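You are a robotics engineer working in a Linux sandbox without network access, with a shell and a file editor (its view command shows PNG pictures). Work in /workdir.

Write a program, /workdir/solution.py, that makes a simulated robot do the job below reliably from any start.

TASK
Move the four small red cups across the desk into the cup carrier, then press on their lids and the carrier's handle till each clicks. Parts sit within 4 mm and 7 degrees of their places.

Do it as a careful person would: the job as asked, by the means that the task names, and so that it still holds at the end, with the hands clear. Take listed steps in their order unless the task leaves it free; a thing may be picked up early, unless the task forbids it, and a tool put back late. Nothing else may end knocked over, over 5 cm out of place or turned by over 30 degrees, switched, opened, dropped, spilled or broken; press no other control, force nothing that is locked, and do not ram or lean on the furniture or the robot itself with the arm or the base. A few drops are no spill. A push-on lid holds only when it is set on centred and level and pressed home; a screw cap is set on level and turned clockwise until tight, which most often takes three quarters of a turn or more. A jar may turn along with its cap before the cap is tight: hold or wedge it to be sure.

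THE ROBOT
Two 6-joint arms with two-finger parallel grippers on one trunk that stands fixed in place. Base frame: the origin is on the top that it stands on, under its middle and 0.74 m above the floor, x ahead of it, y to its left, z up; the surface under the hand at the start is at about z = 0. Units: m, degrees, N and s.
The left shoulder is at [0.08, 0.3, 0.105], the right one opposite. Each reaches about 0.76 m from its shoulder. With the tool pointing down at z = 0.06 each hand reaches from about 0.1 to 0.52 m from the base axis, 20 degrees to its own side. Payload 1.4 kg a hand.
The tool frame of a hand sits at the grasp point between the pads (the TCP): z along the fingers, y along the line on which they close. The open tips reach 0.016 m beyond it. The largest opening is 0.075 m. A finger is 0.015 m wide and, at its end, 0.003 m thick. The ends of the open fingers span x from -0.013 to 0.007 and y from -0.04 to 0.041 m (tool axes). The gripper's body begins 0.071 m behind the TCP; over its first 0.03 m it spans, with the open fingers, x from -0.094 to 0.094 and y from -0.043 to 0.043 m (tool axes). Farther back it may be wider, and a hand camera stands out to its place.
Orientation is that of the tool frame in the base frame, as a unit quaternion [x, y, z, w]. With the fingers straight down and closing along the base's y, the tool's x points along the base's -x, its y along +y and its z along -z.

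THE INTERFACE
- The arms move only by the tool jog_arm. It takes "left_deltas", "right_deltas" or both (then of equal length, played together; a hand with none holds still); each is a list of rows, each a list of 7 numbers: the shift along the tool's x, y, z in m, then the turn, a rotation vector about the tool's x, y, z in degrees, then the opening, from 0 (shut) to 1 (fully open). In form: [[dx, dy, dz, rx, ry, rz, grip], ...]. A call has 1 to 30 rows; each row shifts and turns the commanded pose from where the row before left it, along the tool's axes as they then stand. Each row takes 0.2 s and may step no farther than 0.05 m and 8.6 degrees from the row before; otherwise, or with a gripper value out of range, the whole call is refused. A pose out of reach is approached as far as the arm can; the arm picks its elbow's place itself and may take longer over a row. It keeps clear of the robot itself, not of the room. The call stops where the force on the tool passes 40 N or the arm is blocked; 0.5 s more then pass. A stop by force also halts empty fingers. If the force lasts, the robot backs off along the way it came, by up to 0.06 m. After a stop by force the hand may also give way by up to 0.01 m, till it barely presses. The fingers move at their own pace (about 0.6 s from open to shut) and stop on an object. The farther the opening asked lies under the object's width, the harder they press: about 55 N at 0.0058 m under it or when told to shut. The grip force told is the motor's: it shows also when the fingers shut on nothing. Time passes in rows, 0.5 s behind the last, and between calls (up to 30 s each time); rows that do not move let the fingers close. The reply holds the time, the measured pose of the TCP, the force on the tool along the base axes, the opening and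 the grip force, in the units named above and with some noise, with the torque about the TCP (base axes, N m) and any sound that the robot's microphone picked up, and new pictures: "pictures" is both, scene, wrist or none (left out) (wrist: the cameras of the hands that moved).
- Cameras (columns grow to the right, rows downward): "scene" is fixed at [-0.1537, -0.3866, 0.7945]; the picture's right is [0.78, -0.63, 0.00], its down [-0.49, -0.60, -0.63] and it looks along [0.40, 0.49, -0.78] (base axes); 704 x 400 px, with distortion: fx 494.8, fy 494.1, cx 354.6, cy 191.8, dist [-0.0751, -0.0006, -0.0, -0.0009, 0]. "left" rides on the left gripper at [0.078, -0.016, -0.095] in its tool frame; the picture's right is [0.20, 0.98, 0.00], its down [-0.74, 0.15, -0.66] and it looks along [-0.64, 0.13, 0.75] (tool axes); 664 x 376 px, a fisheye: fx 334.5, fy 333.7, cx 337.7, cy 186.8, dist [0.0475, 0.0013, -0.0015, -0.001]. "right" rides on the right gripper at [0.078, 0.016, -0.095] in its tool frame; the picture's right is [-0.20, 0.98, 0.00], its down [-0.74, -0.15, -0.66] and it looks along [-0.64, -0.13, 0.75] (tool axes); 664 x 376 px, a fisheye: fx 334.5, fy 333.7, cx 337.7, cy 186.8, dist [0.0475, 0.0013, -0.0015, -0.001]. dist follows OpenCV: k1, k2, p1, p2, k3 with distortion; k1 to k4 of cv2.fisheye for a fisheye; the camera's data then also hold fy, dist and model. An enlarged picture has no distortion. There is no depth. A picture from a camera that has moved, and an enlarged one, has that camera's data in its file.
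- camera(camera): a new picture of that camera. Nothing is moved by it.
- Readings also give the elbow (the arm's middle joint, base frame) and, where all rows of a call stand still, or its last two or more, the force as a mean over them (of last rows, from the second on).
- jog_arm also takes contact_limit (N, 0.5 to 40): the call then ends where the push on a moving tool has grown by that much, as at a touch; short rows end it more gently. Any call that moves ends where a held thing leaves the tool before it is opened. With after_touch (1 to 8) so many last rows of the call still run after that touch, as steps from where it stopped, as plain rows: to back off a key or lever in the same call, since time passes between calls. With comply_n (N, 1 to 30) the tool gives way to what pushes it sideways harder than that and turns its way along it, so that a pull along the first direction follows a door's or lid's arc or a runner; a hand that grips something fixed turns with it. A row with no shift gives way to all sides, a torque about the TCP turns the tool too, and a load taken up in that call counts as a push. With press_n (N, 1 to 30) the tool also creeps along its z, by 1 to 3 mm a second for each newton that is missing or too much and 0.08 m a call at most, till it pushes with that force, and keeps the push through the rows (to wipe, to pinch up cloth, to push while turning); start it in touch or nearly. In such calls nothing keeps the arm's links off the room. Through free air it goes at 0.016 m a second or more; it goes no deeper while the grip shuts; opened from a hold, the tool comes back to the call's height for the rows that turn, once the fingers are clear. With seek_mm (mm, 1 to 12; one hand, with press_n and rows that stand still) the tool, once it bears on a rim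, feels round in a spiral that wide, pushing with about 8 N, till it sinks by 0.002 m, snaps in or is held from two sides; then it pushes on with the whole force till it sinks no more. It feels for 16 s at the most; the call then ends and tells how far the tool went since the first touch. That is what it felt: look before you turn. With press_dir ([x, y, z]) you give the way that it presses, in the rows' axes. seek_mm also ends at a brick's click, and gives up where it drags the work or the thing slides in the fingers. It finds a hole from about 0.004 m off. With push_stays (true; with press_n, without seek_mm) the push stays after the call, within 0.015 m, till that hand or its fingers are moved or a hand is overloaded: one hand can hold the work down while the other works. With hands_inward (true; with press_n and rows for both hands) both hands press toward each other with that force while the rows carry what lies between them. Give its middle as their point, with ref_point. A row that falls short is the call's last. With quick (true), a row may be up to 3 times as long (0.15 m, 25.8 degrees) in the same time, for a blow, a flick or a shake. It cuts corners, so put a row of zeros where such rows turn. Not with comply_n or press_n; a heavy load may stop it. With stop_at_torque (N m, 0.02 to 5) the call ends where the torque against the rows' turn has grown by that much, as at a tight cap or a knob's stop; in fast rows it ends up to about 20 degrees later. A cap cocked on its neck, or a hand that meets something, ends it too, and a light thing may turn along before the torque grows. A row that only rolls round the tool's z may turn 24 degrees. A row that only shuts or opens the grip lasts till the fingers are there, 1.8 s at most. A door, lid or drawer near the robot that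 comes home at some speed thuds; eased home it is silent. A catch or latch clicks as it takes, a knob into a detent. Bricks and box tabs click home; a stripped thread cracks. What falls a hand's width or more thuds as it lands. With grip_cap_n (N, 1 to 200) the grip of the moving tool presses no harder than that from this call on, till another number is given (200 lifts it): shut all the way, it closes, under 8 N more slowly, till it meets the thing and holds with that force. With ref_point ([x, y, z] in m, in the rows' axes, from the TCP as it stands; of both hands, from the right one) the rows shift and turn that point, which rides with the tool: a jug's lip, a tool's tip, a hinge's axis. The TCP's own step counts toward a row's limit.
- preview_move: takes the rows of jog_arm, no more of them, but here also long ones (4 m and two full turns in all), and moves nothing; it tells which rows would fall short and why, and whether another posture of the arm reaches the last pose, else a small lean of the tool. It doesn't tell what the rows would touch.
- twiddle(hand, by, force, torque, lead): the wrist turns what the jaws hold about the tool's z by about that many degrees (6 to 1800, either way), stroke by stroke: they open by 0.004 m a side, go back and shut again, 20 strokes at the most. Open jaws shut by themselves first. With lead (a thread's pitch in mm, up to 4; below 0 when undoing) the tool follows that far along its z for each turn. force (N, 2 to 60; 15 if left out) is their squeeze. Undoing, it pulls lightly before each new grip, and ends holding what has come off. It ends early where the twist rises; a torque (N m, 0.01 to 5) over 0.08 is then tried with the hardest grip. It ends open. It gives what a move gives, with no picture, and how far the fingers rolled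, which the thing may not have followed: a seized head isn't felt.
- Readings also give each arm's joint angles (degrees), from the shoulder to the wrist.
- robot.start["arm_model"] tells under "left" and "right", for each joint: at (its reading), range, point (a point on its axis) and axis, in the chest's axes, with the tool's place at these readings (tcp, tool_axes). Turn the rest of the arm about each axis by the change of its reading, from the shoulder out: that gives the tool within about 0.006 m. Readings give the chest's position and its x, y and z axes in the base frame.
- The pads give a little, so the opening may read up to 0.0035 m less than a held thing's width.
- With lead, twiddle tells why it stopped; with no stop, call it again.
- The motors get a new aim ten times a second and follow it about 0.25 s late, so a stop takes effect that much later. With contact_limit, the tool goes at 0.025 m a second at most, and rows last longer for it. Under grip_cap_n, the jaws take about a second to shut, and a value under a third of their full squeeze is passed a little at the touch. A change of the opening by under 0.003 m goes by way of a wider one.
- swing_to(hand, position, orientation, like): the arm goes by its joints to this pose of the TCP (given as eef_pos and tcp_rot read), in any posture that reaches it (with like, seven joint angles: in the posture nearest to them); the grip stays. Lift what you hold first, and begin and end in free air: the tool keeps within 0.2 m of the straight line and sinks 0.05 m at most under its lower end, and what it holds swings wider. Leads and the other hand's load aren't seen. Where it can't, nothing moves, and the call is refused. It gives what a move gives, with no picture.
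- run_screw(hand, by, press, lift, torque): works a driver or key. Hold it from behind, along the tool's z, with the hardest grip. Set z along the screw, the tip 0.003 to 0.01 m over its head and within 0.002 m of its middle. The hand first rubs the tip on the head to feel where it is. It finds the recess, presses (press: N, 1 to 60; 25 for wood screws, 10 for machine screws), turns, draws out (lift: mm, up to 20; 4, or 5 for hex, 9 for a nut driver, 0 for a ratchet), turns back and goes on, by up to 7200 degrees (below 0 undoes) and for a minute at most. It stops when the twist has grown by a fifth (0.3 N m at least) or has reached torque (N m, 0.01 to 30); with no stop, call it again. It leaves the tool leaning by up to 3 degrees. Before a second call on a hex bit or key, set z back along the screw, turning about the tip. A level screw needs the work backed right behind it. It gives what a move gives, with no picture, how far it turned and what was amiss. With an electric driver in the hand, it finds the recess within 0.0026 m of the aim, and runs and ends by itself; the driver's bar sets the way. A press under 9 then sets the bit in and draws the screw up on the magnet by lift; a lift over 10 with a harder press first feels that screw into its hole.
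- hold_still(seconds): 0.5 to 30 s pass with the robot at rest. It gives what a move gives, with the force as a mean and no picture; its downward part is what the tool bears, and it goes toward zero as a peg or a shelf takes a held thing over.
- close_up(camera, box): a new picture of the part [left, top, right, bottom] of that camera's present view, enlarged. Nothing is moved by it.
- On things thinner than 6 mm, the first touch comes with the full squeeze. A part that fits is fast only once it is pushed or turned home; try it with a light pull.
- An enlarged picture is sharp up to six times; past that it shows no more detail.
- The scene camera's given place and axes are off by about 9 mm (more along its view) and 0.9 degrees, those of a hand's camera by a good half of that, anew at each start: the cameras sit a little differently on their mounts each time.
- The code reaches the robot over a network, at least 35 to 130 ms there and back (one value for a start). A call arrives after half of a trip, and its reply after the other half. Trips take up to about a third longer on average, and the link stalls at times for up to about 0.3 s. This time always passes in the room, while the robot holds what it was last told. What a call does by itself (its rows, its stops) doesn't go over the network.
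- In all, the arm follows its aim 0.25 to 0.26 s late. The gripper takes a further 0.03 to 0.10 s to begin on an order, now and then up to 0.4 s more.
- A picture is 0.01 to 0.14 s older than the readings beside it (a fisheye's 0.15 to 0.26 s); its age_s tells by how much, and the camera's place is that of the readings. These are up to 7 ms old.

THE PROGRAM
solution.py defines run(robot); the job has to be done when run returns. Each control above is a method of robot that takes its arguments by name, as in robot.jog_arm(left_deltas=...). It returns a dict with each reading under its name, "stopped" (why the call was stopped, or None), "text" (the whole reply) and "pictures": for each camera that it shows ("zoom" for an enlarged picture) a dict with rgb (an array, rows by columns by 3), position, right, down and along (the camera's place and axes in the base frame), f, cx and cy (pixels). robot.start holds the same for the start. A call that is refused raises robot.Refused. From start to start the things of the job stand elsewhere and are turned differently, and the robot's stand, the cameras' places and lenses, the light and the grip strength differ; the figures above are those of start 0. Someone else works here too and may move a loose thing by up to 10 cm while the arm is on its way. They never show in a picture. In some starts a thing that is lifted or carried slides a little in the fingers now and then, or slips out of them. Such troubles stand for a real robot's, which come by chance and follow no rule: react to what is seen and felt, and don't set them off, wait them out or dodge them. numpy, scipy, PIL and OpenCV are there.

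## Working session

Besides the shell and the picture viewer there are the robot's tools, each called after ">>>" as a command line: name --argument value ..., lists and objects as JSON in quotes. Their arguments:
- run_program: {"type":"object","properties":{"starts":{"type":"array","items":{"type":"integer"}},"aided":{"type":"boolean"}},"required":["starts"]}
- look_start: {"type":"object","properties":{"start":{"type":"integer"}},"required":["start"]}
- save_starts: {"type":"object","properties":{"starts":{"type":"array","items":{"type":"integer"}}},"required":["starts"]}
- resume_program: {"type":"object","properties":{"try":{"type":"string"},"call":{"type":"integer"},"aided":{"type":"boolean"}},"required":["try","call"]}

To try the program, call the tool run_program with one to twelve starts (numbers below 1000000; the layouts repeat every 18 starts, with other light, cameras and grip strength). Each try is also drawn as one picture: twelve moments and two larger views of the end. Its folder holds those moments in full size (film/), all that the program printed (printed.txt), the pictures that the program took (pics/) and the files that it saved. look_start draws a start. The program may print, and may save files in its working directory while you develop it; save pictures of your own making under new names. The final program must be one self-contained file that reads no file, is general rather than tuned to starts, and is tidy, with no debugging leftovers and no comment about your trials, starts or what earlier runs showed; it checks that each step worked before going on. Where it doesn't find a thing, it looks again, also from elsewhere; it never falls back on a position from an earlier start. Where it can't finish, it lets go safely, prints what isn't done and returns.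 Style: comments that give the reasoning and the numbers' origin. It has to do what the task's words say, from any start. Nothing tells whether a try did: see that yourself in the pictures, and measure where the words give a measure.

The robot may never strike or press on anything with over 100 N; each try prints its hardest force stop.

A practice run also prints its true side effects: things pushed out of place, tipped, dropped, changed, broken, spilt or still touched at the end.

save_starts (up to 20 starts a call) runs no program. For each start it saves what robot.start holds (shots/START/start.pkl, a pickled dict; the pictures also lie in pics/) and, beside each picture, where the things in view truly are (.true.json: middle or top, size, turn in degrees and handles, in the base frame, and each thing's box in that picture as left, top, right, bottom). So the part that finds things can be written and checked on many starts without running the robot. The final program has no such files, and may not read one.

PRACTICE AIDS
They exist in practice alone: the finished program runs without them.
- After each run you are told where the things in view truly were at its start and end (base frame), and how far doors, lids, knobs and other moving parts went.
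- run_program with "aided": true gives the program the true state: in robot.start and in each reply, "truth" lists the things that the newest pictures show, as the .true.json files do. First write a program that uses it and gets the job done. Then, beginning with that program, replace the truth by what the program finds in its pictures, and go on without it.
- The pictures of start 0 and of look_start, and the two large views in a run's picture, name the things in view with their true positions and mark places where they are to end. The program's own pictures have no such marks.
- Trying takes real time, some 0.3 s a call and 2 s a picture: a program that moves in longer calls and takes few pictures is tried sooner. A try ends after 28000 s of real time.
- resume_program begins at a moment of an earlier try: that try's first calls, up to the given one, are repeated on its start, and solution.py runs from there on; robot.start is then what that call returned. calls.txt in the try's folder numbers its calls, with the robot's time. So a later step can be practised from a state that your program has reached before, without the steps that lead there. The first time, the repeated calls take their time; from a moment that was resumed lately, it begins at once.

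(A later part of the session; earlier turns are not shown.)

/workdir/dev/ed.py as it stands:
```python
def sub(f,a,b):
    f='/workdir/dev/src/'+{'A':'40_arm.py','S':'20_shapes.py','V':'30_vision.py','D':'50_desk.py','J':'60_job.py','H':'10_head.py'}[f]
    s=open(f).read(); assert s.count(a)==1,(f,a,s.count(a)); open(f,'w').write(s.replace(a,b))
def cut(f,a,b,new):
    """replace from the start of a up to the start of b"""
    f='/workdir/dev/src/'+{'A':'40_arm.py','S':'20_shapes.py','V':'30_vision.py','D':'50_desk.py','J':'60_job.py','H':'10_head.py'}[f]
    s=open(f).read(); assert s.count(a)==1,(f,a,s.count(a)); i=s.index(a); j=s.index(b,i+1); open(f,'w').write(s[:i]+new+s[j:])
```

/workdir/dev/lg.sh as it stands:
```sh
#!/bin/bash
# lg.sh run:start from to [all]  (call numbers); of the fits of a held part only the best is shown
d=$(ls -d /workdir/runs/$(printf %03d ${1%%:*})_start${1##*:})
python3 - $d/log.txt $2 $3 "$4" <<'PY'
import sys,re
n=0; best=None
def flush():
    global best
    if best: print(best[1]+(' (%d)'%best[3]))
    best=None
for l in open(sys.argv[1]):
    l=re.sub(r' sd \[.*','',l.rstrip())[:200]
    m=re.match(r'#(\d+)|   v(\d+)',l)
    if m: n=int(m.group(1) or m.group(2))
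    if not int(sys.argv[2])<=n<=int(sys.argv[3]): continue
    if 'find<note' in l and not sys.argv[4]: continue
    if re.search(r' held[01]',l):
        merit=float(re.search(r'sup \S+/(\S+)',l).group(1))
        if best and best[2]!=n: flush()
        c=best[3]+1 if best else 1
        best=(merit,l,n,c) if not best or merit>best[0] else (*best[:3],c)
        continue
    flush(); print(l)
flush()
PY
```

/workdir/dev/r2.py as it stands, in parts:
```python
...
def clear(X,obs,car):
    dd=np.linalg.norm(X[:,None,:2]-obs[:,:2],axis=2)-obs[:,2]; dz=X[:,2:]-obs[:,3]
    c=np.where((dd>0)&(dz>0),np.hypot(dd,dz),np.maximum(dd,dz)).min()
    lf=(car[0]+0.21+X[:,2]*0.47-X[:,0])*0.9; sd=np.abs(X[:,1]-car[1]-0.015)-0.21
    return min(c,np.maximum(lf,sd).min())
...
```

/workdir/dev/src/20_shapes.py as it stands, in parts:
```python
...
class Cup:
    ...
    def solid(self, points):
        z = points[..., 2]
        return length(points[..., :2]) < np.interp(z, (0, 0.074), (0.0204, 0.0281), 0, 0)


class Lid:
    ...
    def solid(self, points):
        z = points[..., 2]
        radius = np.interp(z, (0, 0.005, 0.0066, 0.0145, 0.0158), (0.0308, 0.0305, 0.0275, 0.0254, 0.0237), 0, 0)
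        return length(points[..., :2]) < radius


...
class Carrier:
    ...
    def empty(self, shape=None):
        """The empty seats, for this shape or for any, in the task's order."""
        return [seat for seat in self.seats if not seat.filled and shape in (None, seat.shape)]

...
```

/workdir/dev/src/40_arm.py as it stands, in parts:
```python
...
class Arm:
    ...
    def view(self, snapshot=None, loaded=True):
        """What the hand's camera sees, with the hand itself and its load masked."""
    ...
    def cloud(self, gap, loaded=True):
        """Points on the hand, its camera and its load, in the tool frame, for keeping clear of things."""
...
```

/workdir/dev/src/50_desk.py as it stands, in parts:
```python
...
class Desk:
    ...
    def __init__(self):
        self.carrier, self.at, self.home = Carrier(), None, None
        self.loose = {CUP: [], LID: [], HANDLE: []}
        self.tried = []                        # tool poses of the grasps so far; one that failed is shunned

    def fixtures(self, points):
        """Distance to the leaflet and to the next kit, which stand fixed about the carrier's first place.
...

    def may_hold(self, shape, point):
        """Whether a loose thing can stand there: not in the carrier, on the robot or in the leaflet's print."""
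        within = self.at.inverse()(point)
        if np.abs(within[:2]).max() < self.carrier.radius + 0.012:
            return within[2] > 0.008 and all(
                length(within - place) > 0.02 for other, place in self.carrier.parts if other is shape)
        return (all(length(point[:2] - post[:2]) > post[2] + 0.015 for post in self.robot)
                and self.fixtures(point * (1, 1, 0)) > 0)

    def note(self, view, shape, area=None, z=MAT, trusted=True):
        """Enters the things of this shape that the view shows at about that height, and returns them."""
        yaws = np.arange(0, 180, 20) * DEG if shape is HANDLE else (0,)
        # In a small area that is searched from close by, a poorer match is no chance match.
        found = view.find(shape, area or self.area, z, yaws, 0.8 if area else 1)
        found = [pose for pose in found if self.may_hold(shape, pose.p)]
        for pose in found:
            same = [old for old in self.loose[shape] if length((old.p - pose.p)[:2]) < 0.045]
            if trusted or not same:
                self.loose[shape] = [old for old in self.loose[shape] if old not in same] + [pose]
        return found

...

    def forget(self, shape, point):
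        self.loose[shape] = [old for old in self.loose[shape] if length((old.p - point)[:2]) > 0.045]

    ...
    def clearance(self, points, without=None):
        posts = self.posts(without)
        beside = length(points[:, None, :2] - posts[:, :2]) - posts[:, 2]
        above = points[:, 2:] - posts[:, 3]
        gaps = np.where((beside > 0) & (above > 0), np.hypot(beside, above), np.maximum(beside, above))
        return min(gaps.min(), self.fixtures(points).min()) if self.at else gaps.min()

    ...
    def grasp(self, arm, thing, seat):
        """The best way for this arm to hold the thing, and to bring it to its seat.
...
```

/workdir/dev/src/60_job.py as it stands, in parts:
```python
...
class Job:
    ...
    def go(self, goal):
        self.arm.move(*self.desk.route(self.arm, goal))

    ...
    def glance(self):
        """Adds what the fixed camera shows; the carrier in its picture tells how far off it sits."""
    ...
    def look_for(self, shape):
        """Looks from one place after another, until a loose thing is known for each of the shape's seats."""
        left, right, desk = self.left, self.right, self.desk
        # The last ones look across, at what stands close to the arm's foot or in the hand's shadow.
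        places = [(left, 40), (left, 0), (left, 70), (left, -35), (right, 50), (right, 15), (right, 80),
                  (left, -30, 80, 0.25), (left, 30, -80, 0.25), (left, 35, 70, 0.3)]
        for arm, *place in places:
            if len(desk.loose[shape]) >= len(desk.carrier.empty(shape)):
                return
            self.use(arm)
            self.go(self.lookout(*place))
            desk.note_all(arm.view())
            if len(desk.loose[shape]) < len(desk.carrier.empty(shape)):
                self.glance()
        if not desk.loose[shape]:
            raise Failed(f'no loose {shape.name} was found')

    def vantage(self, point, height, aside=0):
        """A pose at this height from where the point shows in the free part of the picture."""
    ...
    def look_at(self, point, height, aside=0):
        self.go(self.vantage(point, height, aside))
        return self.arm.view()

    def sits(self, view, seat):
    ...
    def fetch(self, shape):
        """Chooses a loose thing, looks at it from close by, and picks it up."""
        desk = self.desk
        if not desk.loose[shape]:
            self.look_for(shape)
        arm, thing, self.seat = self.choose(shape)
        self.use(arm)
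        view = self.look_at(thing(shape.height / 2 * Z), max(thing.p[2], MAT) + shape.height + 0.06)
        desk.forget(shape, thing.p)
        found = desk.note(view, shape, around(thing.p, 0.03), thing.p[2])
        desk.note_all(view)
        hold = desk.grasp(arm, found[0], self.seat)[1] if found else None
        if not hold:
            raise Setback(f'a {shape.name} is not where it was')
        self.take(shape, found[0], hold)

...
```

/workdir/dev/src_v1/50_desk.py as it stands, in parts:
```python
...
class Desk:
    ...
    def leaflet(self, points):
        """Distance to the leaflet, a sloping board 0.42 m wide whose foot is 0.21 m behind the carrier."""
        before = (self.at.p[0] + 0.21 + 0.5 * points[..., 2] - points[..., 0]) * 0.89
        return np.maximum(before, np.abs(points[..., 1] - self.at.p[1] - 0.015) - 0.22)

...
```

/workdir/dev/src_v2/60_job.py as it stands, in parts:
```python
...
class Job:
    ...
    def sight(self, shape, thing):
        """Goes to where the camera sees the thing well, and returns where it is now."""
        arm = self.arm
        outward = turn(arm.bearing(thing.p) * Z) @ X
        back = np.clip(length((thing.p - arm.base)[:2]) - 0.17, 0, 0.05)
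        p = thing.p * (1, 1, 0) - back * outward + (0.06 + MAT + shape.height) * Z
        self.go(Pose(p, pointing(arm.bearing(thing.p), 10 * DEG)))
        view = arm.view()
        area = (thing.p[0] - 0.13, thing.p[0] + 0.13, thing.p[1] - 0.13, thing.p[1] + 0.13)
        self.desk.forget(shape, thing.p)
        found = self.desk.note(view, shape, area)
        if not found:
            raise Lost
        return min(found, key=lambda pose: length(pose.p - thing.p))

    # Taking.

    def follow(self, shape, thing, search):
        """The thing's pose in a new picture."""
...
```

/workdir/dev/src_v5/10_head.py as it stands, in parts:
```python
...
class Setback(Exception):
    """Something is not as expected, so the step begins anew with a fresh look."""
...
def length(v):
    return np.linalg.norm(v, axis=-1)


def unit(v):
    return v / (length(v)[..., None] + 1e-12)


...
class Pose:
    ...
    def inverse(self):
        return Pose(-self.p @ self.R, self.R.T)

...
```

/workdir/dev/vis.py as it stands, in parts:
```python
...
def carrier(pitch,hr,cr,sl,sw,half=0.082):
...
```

```bash
cd /workdir/dev; ./lg.sh 25:70 1 22 all | cut -c1-170 | grep -v 'find<note [ch]'; ./lg.sh 25:70 196 245 all | grep -v sits | grep -v 'note handle' | cut -c1-170
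```

```text
#1 1.4 l move<survey n4 [397.1,293.9,180.3] F [-0.2,-0.7,-2.3] gap 75.0 0N  err [0.6,0.2,0.0] rot [-0.0,-4.6,-0.0]
#2 3.0 r move<survey n5 [377.4,-294.9,179.0] F [1.3,0.4,-1.1] gap 75.0 0N  err [-0.1,-0.0,-1.2] rot [0.1,-6.9,0.0]
#3 5.4 r move<go n9 [258.9,-394.4,178.6] F [4.5,-0.8,3.9] gap 75.0 0N  err [-0.6,-1.2,-1.4] rot [-0.1,-0.1,-0.1]
#4 8.1 l move<go n10 [227.7,362.7,178.8] F [3.9,0.2,2.7] gap 75.0 0N  err [-1.4,0.9,-1.2] rot [-0.0,0.3,0.2]
#5 8.8 l wake<use n1 [227.5,362.7,178.8] F [4.3,1.3,3.2] gap 75.0 0N
#7 11.5 l move<go n10 [236.5,269.2,179.2] F [-3.1,2.3,-4.7] gap 75.0 0N  err [-1.1,1.1,-0.8] rot [0.3,-0.0,-0.9]
#8 12.3 l wake<use n1 [236.5,269.1,179.3] F [-3.3,3.1,-4.3] gap 75.0 0N
#10 15.0 l move<go n10 [198.6,182.2,179.6] F [-2.0,3.5,-3.8] gap 75.0 0N  err [0.8,-1.5,-0.4] rot [-0.3,0.5,0.9]
#11 15.8 l wake<use n1 [198.8,181.9,179.8] F [-2.4,3.6,-5.0] gap 75.0 0N
   v12 calibrate<wake fingers [5.9,3.7,-7.1] d [5.9,3.7,-7.1] tilt [-0.1,0.0] yaw 0.1 sup 0.94/0.68 seen 1.00
   v13 find<find_carrier carrier [264.8,245.9,1.7] d [4.8,-2.1,-8.3] tilt [-0.8,3.3] yaw 0.3 sup 0.89/0.61 seen 0.82
#15 23.8 l move<go n7 [231.8,290.4,179.9] F [-2.7,-1.7,-4.3] gap 75.0 0N  err [1.2,1.2,-0.1] rot [0.7,-0.4,0.3]
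#17 28.6 l move<go n20 [215.4,225.7,180.4] F [-2.8,4.0,-5.2] gap 75.0 0N  err [1.1,-1.0,0.4] rot [-0.5,0.4,-0.4]
   v18 wake<use carrier [264.9,246.0,1.6] d [0.1,0.1,-0.1] tilt [-0.7,3.3] yaw 90.3 sup 0.98/0.70 seen 0.82
   v18 wake<use carrier [278.4,242.7,10.1] d [0.7,1.8,0.1] tilt [0.3,-0.4] yaw 90.4 sup 0.99/0.69 seen 0.86
   v18 wake<use carrier [273.4,241.1,9.5] d [-4.0,-0.6,-0.5] tilt [-0.2,0.6] yaw 89.2 sup 0.95/0.67 seen 0.88
   v18 wake<use carrier [277.3,239.5,9.7] d [0.7,-1.1,-0.3] tilt [-0.3,0.2] yaw 90.0 sup 0.97/0.69 seen 0.82
   v18 wake<use carrier [277.2,242.9,10.2] d [0.3,1.9,0.2] tilt [0.1,0.1] yaw 90.2 sup 0.98/0.71 seen 0.75
   v18 wake<use carrier [276.6,244.3,8.3] d [-0.2,2.4,-1.7] tilt [0.3,-0.0] yaw 90.2 sup 0.95/0.74 seen 0.52
   v18 find<note lid [330.6,59.7,6.6] d [2.6,-0.3,-3.4] tilt [0.8,0.5] yaw 0.0 sup 1.00/0.90 seen 1.00
   v18 find<note lid [436.7,32.5,5.9] d [8.7,-3.5,-4.1] tilt [0.6,0.7] yaw 0.0 sup 1.00/0.88 seen 0.99
   v18 find<note lid [232.3,13.5,7.4] d [0.3,1.5,-2.6] tilt [1.1,-0.2] yaw -0.0 sup 1.00/0.86 seen 0.76
   v18 find<note lid [247.1,291.0,3.7] d [3.1,3.0,-6.3] tilt [-6.6,-2.1] yaw 0.1 sup 0.85/0.58 seen 0.60
   v18 find<note lid [247.1,188.7,3.8] d [3.1,0.7,-6.2] tilt [4.8,-4.9] yaw -0.2 sup 0.82/0.57 seen 0.61
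   v18 find<note lid [330.5,58.7,7.2] d [2.5,-1.3,-2.8] tilt [0.4,0.7] yaw 0.0 sup 1.00/0.86 seen 1.00
   v18 find<note lid [437.5,30.9,5.8] d [5.5,-1.1,-4.2] tilt [0.0,0.8] yaw 0.0 sup 1.00/0.86 seen 1.00
   v18 find<note lid [232.4,11.7,8.0] d [4.4,-4.3,-2.0] tilt [0.3,0.5] yaw 0.0 sup 0.99/0.84 seen 1.00
   v18 find<note lid [249.4,296.4,5.4] d [1.4,0.4,-4.6] tilt [-17.0,-0.8] yaw 0.1 sup 0.86/0.56 seen 0.46
   v18 find<note lid [69.9,-286.5,13.7] d [-2.1,-2.5,3.7] tilt [-3.4,-2.6] yaw 0.1 sup 0.83/0.53 seen 0.22
   v18 find<note lid [429.8,28.0,5.4] d [5.8,-4.0,-4.6] tilt [0.7,1.1] yaw 0.0 sup 1.00/0.86 seen 1.00
   v18 find<note lid [226.0,10.2,7.1] d [2.0,-5.8,-2.9] tilt [1.0,0.7] yaw 0.0 sup 1.00/0.86 seen 1.00
   v18 find<note lid [250.0,271.0,-13.1] d [10.0,-9.0,-23.1] tilt [-0.0,1.9] yaw -0.0 sup 0.94/0.71 seen 0.77
   v18 find<note lid [61.6,-281.5,13.0] d [-2.4,-1.5,3.0] tilt [-1.1,2.1] yaw -0.0 sup 0.85/0.56 seen 0.41
   v18 find<note lid [22.8,129.4,8.5] d [-1.2,1.4,-1.5] tilt [0.5,-1.1] yaw -0.0 sup 1.00/0.82 seen 0.27
   v18 find<note lid [322.1,59.2,9.5] d [-1.9,-0.8,-0.5] tilt [-0.4,-0.2] yaw 0.0 sup 0.95/0.83 seen 0.26
   v18 find<note lid [559.8,582.1,11.2] d [-0.2,2.1,1.2] tilt [-1.1,-3.6] yaw 0.0 sup 0.83/0.59 seen 0.22
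   v18 find<note lid [437.9,34.3,7.2] d [5.9,-1.7,-2.8] tilt [0.5,0.4] yaw 0.0 sup 0.99/0.86 seen 1.00
   v18 find<note lid [330.8,61.5,8.3] d [-1.2,-2.5,-1.7] tilt [1.2,0.2] yaw 0.0 sup 0.98/0.85 seen 0.77
   v18 find<note lid [257.6,205.3,-9.4] d [9.6,1.3,-19.4] tilt [1.2,-0.9] yaw -0.0 sup 0.90/0.61 seen 0.69
   v18 find<note lid [368.5,207.1,-9.3] d [16.5,3.1,-19.3] tilt [-1.1,5.3] yaw -0.1 sup 0.78/0.40 seen 0.89
   v19 glance<survey carrier [272.7,233.1,16.1] d [-3.7,-9.4,6.1] tilt [0.3,-0.1] yaw 89.8 sup 0.92/0.67 seen 1.00
#20 57.4 l move<go n15 [162.2,445.5,144.0] F [1.7,3.3,3.1] gap 75.0 0N  err [-2.9,-0.2,0.4] rot [0.2,-0.3,0.6]
#22 61.1 l move<go n6 [181.9,469.3,128.7] F [0.9,4.7,3.5] gap 75.0 0N  err [1.2,-0.7,-0.4] rot [-0.3,-0.2,-0.3]
#196 319.5 l nudge<settle n4 [314.6,204.3,106.2] F [4.9,-2.4,2.1] gap 60.1 30N  e 1.9 2.3 went [0.1,-0.2,0.5,-0.2,-0.1,0.1]
#197 320.9 l nudge<settle n4 [314.4,204.3,111.1] F [3.9,-2.0,2.6] gap 60.1 30N  e 0.9 2.1 went [-0.1,-1.1,-0.0,0.0,-0.2,-0.1]
   v198 track<align carrier [277.7,242.5,11.2] d [0.0,-0.2,0.3] tilt [-0.4,0.5] yaw 89.8 sup 0.72/0.46 seen 0.41
#199 322.9 l move<press n5 [316.3,203.4,102.3] F [1.3,0.7,5.1] gap 60.1 30N  err [1.7,0.2,3.3] rot [-0.5,-0.6,-0.0] off [0.1,-1.9,3.3]
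#200 324.1 l move<press n3 [315.8,203.1,97.6] F [3.6,-0.6,9.9] gap 60.1 30N  heard: snap err [1.3,-0.0,6.6] rot [-0.3,-0.4,0.0] off [-0.2,-1.4,-1.4]
#201 325.1 l move<press n2 [315.8,203.2,97.8] F [-0.1,1.4,4.5] gap 60.1 30N  err [-0.0,0.1,-0.1] rot [-0.0,-0.1,0.0] off [-0.1,-1.4,-1.5]
#202 326.4 l fingers<let_go n3 [315.8,203.1,97.5] F [-1.3,1.1,2.6] gap 75.0 0N
#203 328.0 l move<let_go n5 [318.0,202.7,136.6] F [-0.6,0.8,-3.9] gap 75.0 0N  err [1.8,-0.6,0.8] rot [-0.1,-0.4,0.0]
   v204 track<put carrier [276.0,242.3,11.7] d [-1.7,-0.2,0.5] tilt [-0.3,0.9] yaw 90.2 sup 0.83/0.58 seen 0.49
#205 331.1 l move<go n10 [195.1,190.7,176.3] F [3.3,-2.1,3.5] gap 75.0 0N  err [0.2,1.4,-0.3] rot [-0.4,-0.0,-0.0]
   v206 find<note lid [68.3,-293.2,12.2] d [-3.7,-1.2,2.2] tilt [-2.5,4.2] yaw -0.1 sup 0.83/0.48 seen 0.44
   v207 glance<look_for carrier [271.9,231.4,17.9] d [-4.1,-10.9,6.2] tilt [0.1,0.4] yaw 90.0 sup 0.66/0.37 seen 1.00
   v207 find<note lid [375.5,269.4,10.8] d [-0.5,-2.6,0.8] tilt [2.8,-2.8] yaw -0.1 sup 0.88/0.64 seen 1.00
#208 342.6 l move<go n16 [357.7,269.6,80.8] F [2.0,-0.7,2.8] gap 75.0 0N  err [-0.4,-2.6,-1.7] rot [0.1,0.4,-0.4]
!! a lid is not where it was fetch<work
#210 345.6 l recover<persist n4 [358.0,269.7,80.5] F [0.8,-0.2,3.1] gap 75.0 0N
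#211 348.2 l move<let_go n10 [358.4,269.8,176.0] F [-6.5,-0.4,-5.4] gap 75.0 0N  err [-0.5,0.2,0.2] rot [-0.0,-0.1,0.0]
#213 352.8 l move<go n10 [230.8,256.5,205.7] F [2.6,0.8,4.1] gap 75.0 0N  err [1.3,0.8,-0.2] rot [-0.1,-0.1,0.5]
   v214 track<review carrier [275.9,241.5,10.3] d [-0.1,-0.8,-1.4] tilt [-0.2,0.5] yaw 90.1 sup 0.80/0.46 seen 0.75
   v214 find<note lid [321.5,285.1,81.8] d [3.6,-2.3,-4.5] tilt [-0.4,0.8] yaw -0.0 sup 1.00/0.79 seen 1.00
   v214 find<note lid [322.4,197.9,81.3] d [4.5,-1.6,-5.0] tilt [0.2,0.2] yaw 0.0 sup 1.00/0.81 seen 0.89
   v214 find<note lid [234.7,284.9,81.9] d [0.8,1.5,-4.4] tilt [0.8,0.3] yaw 0.0 sup 0.92/0.65 seen 0.65
#215 359.4 l move<go n12 [194.0,190.0,176.2] F [0.8,-0.2,2.6] gap 75.0 0N  err [-1.4,0.4,-0.3] rot [-0.1,0.2,-0.4]
   v217 glance<look_for carrier [271.5,230.6,18.9] d [-4.4,-10.8,8.6] tilt [0.4,0.2] yaw 89.9 sup 0.66/0.37 seen 1.00
   v217 find<note lid [374.3,267.0,10.8] d [-1.7,-1.0,0.8] tilt [2.1,-2.6] yaw -0.0 sup 0.89/0.71 seen 1.00
#218 370.1 l move<go n16 [356.8,270.3,83.0] F [0.4,-0.4,2.7] gap 75.0 0N  err [-0.2,0.3,0.6] rot [0.2,-0.1,-0.1]
!! a lid is not where it was fetch<work
#220 373.0 l recover<persist n4 [357.1,270.3,82.7] F [1.7,-0.6,2.6] gap 75.0 0N
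#221 375.6 l move<let_go n10 [359.0,270.2,175.1] F [-6.4,-0.5,-5.4] gap 75.0 0N  err [1.2,0.0,-0.7] rot [-0.0,-0.2,0.0]
#223 380.3 l move<go n10 [230.5,256.1,206.2] F [4.1,1.5,4.0] gap 75.0 0N  err [1.5,1.1,0.3] rot [-0.2,-0.3,0.1]
   v224 track<review carrier [276.5,241.9,10.1] d [0.6,0.4,-0.2] tilt [-0.1,0.5] yaw 90.2 sup 0.80/0.48 seen 0.75
   v224 find<note lid [271.6,294.2,29.9] d [-16.4,-1.8,19.9] tilt [3.2,-4.8] yaw -0.1 sup 0.83/0.38 seen 0.79
#225 387.4 l move<go n11 [251.9,292.5,104.2] F [1.0,1.2,5.0] gap 75.0 0N  err [-2.7,-1.4,1.9] rot [-0.1,0.6,-0.1]
!! a lid is not where it was fetch<work
#227 391.4 l recover<persist n4 [255.6,292.4,103.5] F [-0.1,0.9,3.7] gap 75.0 0N
#228 393.6 l move<let_go n8 [257.2,292.6,173.0] F [-4.6,1.0,-4.2] gap 75.0 0N  err [1.0,0.1,-3.4] rot [0.0,-0.3,0.1]
   v229 find<note lid [529.8,87.1,12.2] d [1.8,-0.9,2.2] tilt [5.5,-4.4] yaw -0.2 sup 0.79/0.48 seen 0.40
#230 398.2 l move<go n8 [231.9,255.6,206.3] F [2.4,1.7,3.0] gap 75.0 0N  err [2.1,0.4,0.4] rot [0.0,-0.4,-0.2]
   v231 track<review carrier [276.0,242.1,10.7] d [-0.5,0.3,0.6] tilt [-0.0,0.6] yaw 90.1 sup 0.79/0.46 seen 0.74
   v231 find<note lid [321.5,285.6,82.4] d [3.5,-2.5,-4.3] tilt [-0.5,0.8] yaw -0.0 sup 0.99/0.78 seen 1.00
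   v231 find<note lid [322.5,198.5,81.7] d [4.5,-1.7,-5.0] tilt [0.2,0.5] yaw 0.0 sup 1.00/0.84 seen 0.91
   v231 find<note lid [234.3,285.9,82.7] d [0.3,1.7,-4.0] tilt [-0.9,-0.6] yaw 0.0 sup 0.90/0.62 seen 0.60
#232 404.8 l move<go n11 [193.0,189.6,175.6] F [0.9,0.6,3.2] gap 75.0 0N  err [-2.4,-0.0,-0.9] rot [0.2,0.6,-0.1]
   v234 glance<look_for carrier [268.5,226.9,23.0] d [-7.6,-15.3,12.3] tilt [0.5,0.2] yaw 89.9 sup 0.65/0.35 seen 1.00
   v234 find<note lid [373.6,266.7,12.0] d [1.6,-1.3,2.0] tilt [1.6,-2.6] yaw -0.0 sup 0.88/0.70 seen 1.00
#235 415.9 l move<go n16 [357.4,270.3,83.6] F [-0.4,-0.2,3.7] gap 75.0 0N  err [1.1,0.5,-0.0] rot [0.2,-0.2,0.4]
   v236 find<note lid [538.2,82.0,10.5] d [2.2,2.0,0.5] tilt [1.2,0.2] yaw 0.0 sup 0.95/0.64 seen 0.23
!! a lid is not where it was fetch<work
#237 418.6 l recover<persist n4 [357.5,270.5,82.8] F [0.6,0.1,3.3] gap 75.0 0N
#238 421.2 l move<let_go n10 [358.7,270.5,174.5] F [-6.7,0.7,-4.8] gap 75.0 0N  err [0.4,0.1,-1.2] rot [-0.0,-0.4,0.0]
#240 426.5 l move<go n10 [230.2,258.4,206.2] F [3.6,-0.2,3.4] gap 75.0 0N  err [0.9,3.1,0.2] rot [-0.0,0.1,-0.1]
   v241 track<review carrier [276.3,241.8,10.7] d [0.3,-0.4,-0.0] tilt [-0.2,0.5] yaw 90.1 sup 0.79/0.43 seen 0.75
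   v241 find<note lid [270.9,293.7,30.6] d [-17.1,1.7,20.6] tilt [0.1,-6.2] yaw -0.0 sup 0.82/0.41 seen 0.80
#242 433.2 l move<go n11 [253.8,293.3,104.0] F [-0.4,0.3,2.9] gap 75.0 0N  err [0.1,-0.6,1.1] rot [0.1,0.3,-0.5]
!! a lid is not where it was fetch<work
#244 437.0 l recover<persist n4 [253.9,293.3,103.7] F [0.3,0.9,2.2] gap 75.0 0N
#245 439.2 l move<let_go n8 [255.1,292.5,174.8] F [-4.6,1.9,-4.2] gap 75.0 0N  err [0.6,-0.6,-1.7] rot [0.1,-0.2,0.2]
```

```bash
cd /workdir/dev; python3 - <<'EOF'
from ed import *
cut('D','    def may_hold(self, shape, point):','    def note(self','''    def may_hold(self, shape, point, eye):
        """Whether a loose thing can stand there, and be seen: not in the carrier, on the robot or in the leaflet."""
        # A seated part looks much like a loose one that lies farther off behind it.
        middle = point + shape.height / 2 * Z
        if self.carrier.solid(self.at.inverse()(middle + np.arange(0, 0.3, 0.004)[:, None] * unit(eye - middle))).any():
            return False
        within = self.at.inverse()(point)
        if np.abs(within[:2]).max() < self.carrier.radius + 0.012:
            return within[2] > 0.008
        return (all(length(point[:2] - post[:2]) > post[2] + 0.015 for post in self.robot)
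                and self.fixtures(point * (1, 1, 0)) > 0)

''')
sub('D','self.may_hold(shape, pose.p)]','self.may_hold(shape, pose.p, view.pose.p)]')
sub('D','''        self.tried = []                        # tool poses of the grasps so far; one that failed is shunned
''','''        self.tried = []                        # tool poses of the grasps so far; one that failed is shunned
        self.vacant = []                       # places where a close look did not show the expected thing
''')
sub('D','''    def forget(self, shape, point):''','''    def lacks(self, shape):
        """Whether fewer loose things are known than are needed; one at a place found vacant does not count."""
        known = sum(all(length((pose.p - place)[:2]) > 0.02 for place in self.vacant) for pose in self.loose[shape])
        return known < len(self.carrier.empty(shape))

    def forget(self, shape, point):''')
sub('J','''            if len(desk.loose[shape]) >= len(desk.carrier.empty(shape)):
                return
''','''            if not desk.lacks(shape):
                return
''')
sub('J','''            if len(desk.loose[shape]) < len(desk.carrier.empty(shape)):
                self.glance()''','''            if desk.lacks(shape):
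                self.glance()''')
sub('J','''            if len(desk.loose[shape]) < len(desk.carrier.empty(shape)):
                desk.note(view''','''            if desk.lacks(shape):
                desk.note(view''')
sub('J','''        hold = desk.grasp(arm, found[0], self.seat)[1] if found else None
        if not hold:
            raise Setback(f'a {shape.name} is not where it was')
''','''        if not found:
            desk.vacant.append(thing.p)
            raise Setback(f'a {shape.name} is not where it was')
        hold = desk.grasp(arm, found[0], self.seat)[1]
        if not hold:
            raise Setback(f'a {shape.name} is out of the {arm.side} hand\\'s reach')
''')
sub('J','''        self.go(self.vantage(point, height, aside))
        return self.arm.view()
''','''        """The view of a point from this height, or from as much higher as keeps the hand 0.015 m clear."""
        arm, pose = self.arm, self.vantage(point, height, aside)
        while pose.p[2] < self.high and self.desk.clearance(pose(arm.cloud(arm.gap))) < 0.015:
            pose = self.vantage(point, pose.p[2] + 0.015, aside)
        self.go(pose)
        return arm.view()
''')
EOF
./lg.sh 25:69 104 162 | grep -v sits | cut -c1-170
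```

```text
#104 190.9 l fingers<let_go n3 [284.5,106.5,124.3] F [0.9,0.8,0.2] gap 74.8 0N
   v105 track<put carrier [325.3,141.5,11.9] d [-0.6,-0.6,-0.1] tilt [-0.7,0.5] yaw 90.2 sup 0.69/0.45 seen 0.82
#106 195.3 l move<go n15 [413.5,295.3,142.5] F [-8.2,-0.5,-5.4] gap 74.8 0N  err [-1.6,1.2,1.6] rot [-0.1,-0.0,0.8]
#108 199.5 l move<go n5 [435.3,290.9,125.4] F [7.7,0.5,2.6] gap 74.8 0N  err [0.5,-0.3,-0.7] rot [0.1,0.1,-0.5]
   v109 follow<take cup [441.9,291.5,11.4] d [3.3,-0.2,-0.4] tilt [0.1,-0.4] yaw -0.0 sup 0.89/0.68 seen 1.00
#110 201.2 l move<settle n5 [438.7,290.8,105.7] F [7.2,0.0,2.4] gap 74.8 0N  err [1.4,-0.6,0.3] rot [-0.1,-0.3,-0.0]
   v111 follow<take cup [440.5,291.2,11.2] d [-1.4,-0.3,-0.2] tilt [0.2,-0.2] yaw -0.0 sup 0.89/0.70 seen 1.00
#112 203.2 l move<settle n6 [434.4,290.4,73.2] F [-0.4,-0.1,2.2] gap 74.8 0N  err [-1.4,-0.8,0.4] rot [-0.1,0.1,0.1]
   v113 follow<take cup [440.2,291.2,11.2] d [-0.3,0.1,-0.0] tilt [0.2,0.1] yaw 0.0 sup 0.72/0.56 seen 0.92
#114 205.7 l fingers<take n3 [434.9,290.2,71.8] F [-2.0,0.1,2.2] gap 52.1 4N grip_cap_n=6
#115 206.9 l fingers<take n3 [434.9,290.2,71.8] F [-1.8,-0.3,1.1] gap 52.1 4N grip_cap_n=6
#116 208.5 l move<take n5 [435.3,290.4,97.5] F [0.3,-0.7,-3.4] gap 52.1 4N  err [0.2,-0.0,-2.5] rot [-0.0,0.2,0.0]
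   v117 inspect<take held0.940 [439.6,291.0,38.4] d [-0.9,-0.1,2.8] tilt [0.8,-0.1] yaw -1.2 sup 0.72/0.59 seen 0.68 (10)
#118 213.1 l move<go n16 [279.0,189.1,134.5] F [2.9,-0.2,0.4] gap 52.1 4N  err [-0.8,0.1,0.2] rot [0.2,-0.3,-0.3]
   v119 inspect<align held0.925 [278.8,185.2,74.8] d [-2.3,0.8,0.7] tilt [0.1,1.1] yaw -28.1 sup 0.65/0.52 seen 0.66 (10)
   v119 track<align carrier [326.5,143.8,11.1] d [1.2,2.3,-0.8] tilt [-0.4,0.4] yaw 90.2 sup 0.79/0.54 seen 0.40
#120 215.3 l move<settle n5 [284.8,192.0,117.4] F [3.1,-2.7,3.1] gap 52.1 4N  err [1.8,-0.1,1.8] rot [0.1,-0.1,-0.0] off [-0.1,-2.0,43.4]
#121 216.7 l nudge<settle n4 [283.6,192.6,115.3] F [4.2,-2.9,2.5] gap 52.1 4N  e 1.4 1.5 went [0.0,0.0,0.4,-0.1,0.1,0.1]
   v122 inspect<align held0.910 [282.4,187.7,57.8] d [-1.2,0.4,2.2] tilt [-0.5,-0.3] yaw -28.2 sup 0.69/0.51 seen 0.66 (10)
   v122 track<align carrier [326.5,143.5,11.4] d [-0.0,-0.2,0.3] tilt [-0.2,0.4] yaw 90.0 sup 0.80/0.55 seen 0.40
#123 219.3 l move<lower n6 [283.6,191.9,97.9] F [0.5,-0.3,1.8] gap 52.1 4N  err [0.4,0.4,-0.5] rot [-0.1,0.0,0.0] off [0.3,-0.4,24.0]
   v124 inspect<lower held0.880 [280.1,187.6,41.4] d [-3.4,1.2,2.4] tilt [-0.2,0.3] yaw -28.3 sup 0.49/0.42 seen 0.59 (54)
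   v124 track<lower carrier [326.8,142.8,11.4] d [0.3,-0.7,-0.0] tilt [-0.1,0.3] yaw 90.1 sup 0.68/0.45 seen 0.39
#125 224.8 l move<lower n6 [283.5,191.2,76.3] F [-0.2,0.6,5.5] gap 52.1 5N  err [-2.7,1.8,1.7] rot [0.3,0.5,0.3] off [2.1,3.3,4.7]
   v126 inspect<lower held0.925 [281.7,187.4,21.0] d [1.6,-0.1,1.1] tilt [-0.1,0.2] yaw -27.9 sup 0.52/0.37 seen 0.50 (54)
   v126 track<lower carrier [327.3,142.8,11.3] d [0.5,-0.0,-0.2] tilt [-0.2,0.2] yaw 90.0 sup 0.66/0.41 seen 0.42
!! the cup did not go home put<work
#127 228.8 l recover<persist n4 [283.6,191.1,76.0] F [0.9,1.2,4.7] gap 52.1 4N
#128 231.2 l move<recover n9 [286.2,190.4,132.8] F [0.6,1.3,-4.7] gap 52.1 4N  err [2.1,-0.5,-3.4] rot [0.0,-0.3,0.0]
   v129 track<recover carrier [325.8,143.3,11.6] d [-1.5,0.5,0.4] tilt [-0.2,0.3] yaw 90.1 sup 0.77/0.55 seen 0.43
#130 232.6 l move<go n3 [285.9,190.3,133.1] F [3.2,-2.7,2.8] gap 52.1 4N  err [0.5,0.4,1.7] rot [0.0,-0.4,-0.1]
   v131 inspect<align held0.925 [283.7,186.4,75.1] d [0.9,-0.2,-0.6] tilt [0.1,0.9] yaw -27.3 sup 0.67/0.50 seen 0.67 (10)
   v131 track<align carrier [327.8,142.9,11.8] d [2.1,-0.4,0.2] tilt [-0.3,0.2] yaw 90.2 sup 0.77/0.52 seen 0.46
#132 234.7 l move<settle n4 [286.6,189.6,114.6] F [4.8,-2.9,2.8] gap 52.1 4N  err [1.3,-0.7,-0.4] rot [-0.1,0.2,0.1] off [-0.8,-1.0,41.1]
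   v133 inspect<align held0.925 [285.6,184.7,56.5] d [-0.0,0.0,0.1] tilt [-0.4,0.3] yaw -27.3 sup 0.65/0.51 seen 0.67 (54)
   v133 track<align carrier [327.9,143.1,11.5] d [0.1,0.2,-0.3] tilt [-0.2,0.2] yaw 90.2 sup 0.72/0.45 seen 0.44
#134 238.9 l nudge<settle n4 [284.6,191.2,113.2] F [1.0,-2.5,2.7] gap 52.1 4N  e 2.9 3.3 went [-0.4,-1.2,1.3,-0.8,-0.2,0.1]
   v135 inspect<align held0.925 [284.1,186.2,54.6] d [-0.7,0.2,1.0] tilt [-0.0,1.0] yaw -26.8 sup 0.67/0.48 seen 0.67 (10)
   v135 track<align carrier [326.9,143.3,11.3] d [-1.0,0.2,-0.2] tilt [-0.2,0.6] yaw 90.1 sup 0.73/0.46 seen 0.44
#136 241.6 l move<lower n6 [284.1,191.9,98.4] F [4.8,-3.4,2.9] gap 52.1 4N  err [0.6,0.1,0.1] rot [0.1,0.4,0.2] off [0.3,-0.1,24.6]
   v137 inspect<lower held0.880 [280.2,187.8,44.2] d [-3.5,1.2,1.9] tilt [-1.3,-1.2] yaw -26.7 sup 0.58/0.48 seen 0.59 (54)
   v137 track<lower carrier [328.0,143.2,12.1] d [1.0,-0.1,0.8] tilt [0.1,0.2] yaw 90.1 sup 0.75/0.54 seen 0.37
#138 248.0 l move<lower n6 [286.9,188.7,75.7] F [0.0,0.2,4.1] gap 52.1 4N  err [-2.5,0.5,2.3] rot [-0.1,0.2,-0.2] off [0.4,2.7,5.3]
   v139 inspect<lower held0.880 [275.5,190.6,19.6] d [-0.1,0.1,0.0] tilt [3.5,6.9] yaw -27.0 sup 0.49/0.44 seen 0.56 (54)
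   v139 track<lower carrier [328.1,143.5,11.5] d [0.1,0.2,-0.6] tilt [-0.1,0.2] yaw 90.1 sup 0.60/0.38 seen 0.42
!! the cup did not go home put<work
#140 252.4 l recover<persist n4 [287.5,188.7,75.3] F [0.7,0.9,5.0] gap 52.1 4N
#141 254.6 l move<recover n8 [288.7,188.6,130.1] F [0.6,0.9,-4.4] gap 52.1 4N  err [0.8,0.2,-4.9] rot [0.1,-0.5,0.0]
   v142 track<recover carrier [326.0,144.1,11.6] d [-2.1,0.7,0.1] tilt [-0.1,0.4] yaw 90.1 sup 0.77/0.48 seen 0.46
#143 256.2 l move<go n4 [289.3,187.2,133.2] F [4.1,-3.6,3.3] gap 52.1 4N  err [1.0,-0.7,2.9] rot [0.2,-0.1,-0.4]
   v144 inspect<align held0.940 [286.6,183.5,75.7] d [2.8,-1.1,-1.1] tilt [-0.0,1.0] yaw -27.7 sup 0.68/0.49 seen 0.67 (10)
   v144 track<align carrier [328.7,142.5,11.7] d [2.6,-1.7,0.1] tilt [-0.4,0.3] yaw 90.4 sup 0.67/0.40 seen 0.50
#145 258.3 l move<settle n4 [287.1,188.1,115.2] F [2.8,-3.3,2.8] gap 52.1 4N  err [0.2,0.5,1.1] rot [0.1,0.2,-0.0] off [-1.3,-0.0,42.6]
   v146 inspect<align held0.940 [285.5,183.8,56.9] d [0.4,-0.2,-0.7] tilt [-0.3,0.9] yaw -27.6 sup 0.67/0.55 seen 0.68 (10)
   v146 track<align carrier [328.5,142.8,11.8] d [-0.1,0.4,0.1] tilt [-0.3,0.3] yaw 90.4 sup 0.75/0.47 seen 0.48
#147 260.7 l move<lower n6 [285.6,187.3,96.6] F [3.4,-0.3,3.0] gap 52.1 4N  err [0.4,-0.1,-1.4] rot [-0.3,-0.2,0.5] off [-2.2,-0.5,23.1]
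   v148 inspect<lower held0.940 [285.4,183.5,39.2] d [0.2,0.0,0.8] tilt [-0.8,-0.6] yaw -27.0 sup 0.59/0.52 seen 0.57 (54)
   v148 track<lower carrier [328.0,143.1,11.7] d [-0.5,0.2,-0.2] tilt [-0.2,0.3] yaw 90.6 sup 0.76/0.40 seen 0.39
#149 266.2 l move<lower n6 [286.4,187.3,74.2] F [-0.6,0.0,3.2] gap 52.1 4N  err [-1.0,0.8,0.1] rot [0.4,0.4,0.1] off [-0.6,1.4,3.1]
   v150 inspect<lower held0.910 [278.5,187.2,18.0] d [-0.9,0.2,0.3] tilt [2.1,3.9] yaw -27.0 sup 0.56/0.46 seen 0.54 (54)
   v150 track<lower carrier [328.2,142.9,11.8] d [0.2,-0.1,0.1] tilt [-0.0,0.4] yaw 90.1 sup 0.60/0.33 seen 0.43
!! the cup did not go home put<work
#151 270.5 l recover<persist n4 [286.5,187.4,73.9] F [-1.3,0.5,2.7] gap 52.1 4N
#152 272.9 l move<recover n9 [288.5,187.0,135.3] F [-1.6,0.3,-4.1] gap 52.1 4N  err [1.3,-0.5,-0.5] rot [-0.2,-0.5,-0.0]
   v153 track<recover carrier [326.3,142.8,11.4] d [-1.9,-0.1,-0.4] tilt [-0.2,0.5] yaw 90.2 sup 0.70/0.44 seen 0.50
#154 274.6 l move<go n4 [289.0,188.7,132.1] F [3.3,-1.9,3.0] gap 52.1 4N  err [0.6,0.3,1.8] rot [0.4,0.2,-0.4]
   v155 inspect<align held0.925 [284.3,186.3,75.4] d [-0.0,-0.0,0.1] tilt [0.4,1.4] yaw -28.0 sup 0.65/0.46 seen 0.66 (54)
   v155 track<align carrier [328.3,142.6,11.4] d [2.0,-0.2,-0.0] tilt [-0.5,0.5] yaw 90.4 sup 0.72/0.42 seen 0.50
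#156 279.5 l move<settle n4 [291.3,189.0,112.2] F [4.3,-3.8,3.2] gap 52.1 4N  err [1.1,0.1,-0.9] rot [0.1,0.0,0.1] off [0.2,-2.9,40.6]
   v157 inspect<align held0.940 [288.6,185.7,54.5] d [0.9,-0.3,-1.1] tilt [-0.3,1.3] yaw -28.0 sup 0.63/0.52 seen 0.66 (54)
   v157 track<align carrier [328.2,142.9,11.8] d [-0.1,0.3,0.4] tilt [-0.4,0.3] yaw 90.2 sup 0.77/0.46 seen 0.50
#158 284.4 l nudge<settle n4 [290.8,189.6,111.3] F [2.3,-2.5,2.7] gap 52.1 4N  e 2.0 2.2 went [-0.0,-0.2,0.4,-0.3,0.0,-0.3]
#159 285.9 l nudge<settle n4 [289.7,189.6,110.1] F [1.2,-2.5,1.9] gap 52.1 4N  e 2.1 2.2 went [-0.1,-0.0,0.3,-0.0,-0.3,-0.1]
   v160 inspect<align held0.940 [287.1,185.6,52.4] d [0.2,-0.1,-0.4] tilt [-0.4,1.5] yaw -28.3 sup 0.64/0.52 seen 0.67 (54)
   v160 track<align carrier [327.8,143.2,11.4] d [-0.4,0.2,-0.4] tilt [-0.1,0.5] yaw 90.4 sup 0.74/0.44 seen 0.49
#161 291.0 l move<lower n5 [288.1,189.4,97.6] F [4.3,-0.4,2.8] gap 52.1 4N  err [1.0,0.6,0.0] rot [-0.1,0.1,0.3] off [0.5,-2.7,24.5]
   v162 inspect<lower held0.940 [286.7,186.3,40.9] d [0.1,0.0,1.0] tilt [-0.6,-0.4] yaw -28.0 sup 0.63/0.49 seen 0.57 (54)
   v162 track<lower carrier [328.2,143.1,12.1] d [0.4,-0.1,0.7] tilt [0.2,0.4] yaw 90.4 sup 0.64/0.40 seen 0.42
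```

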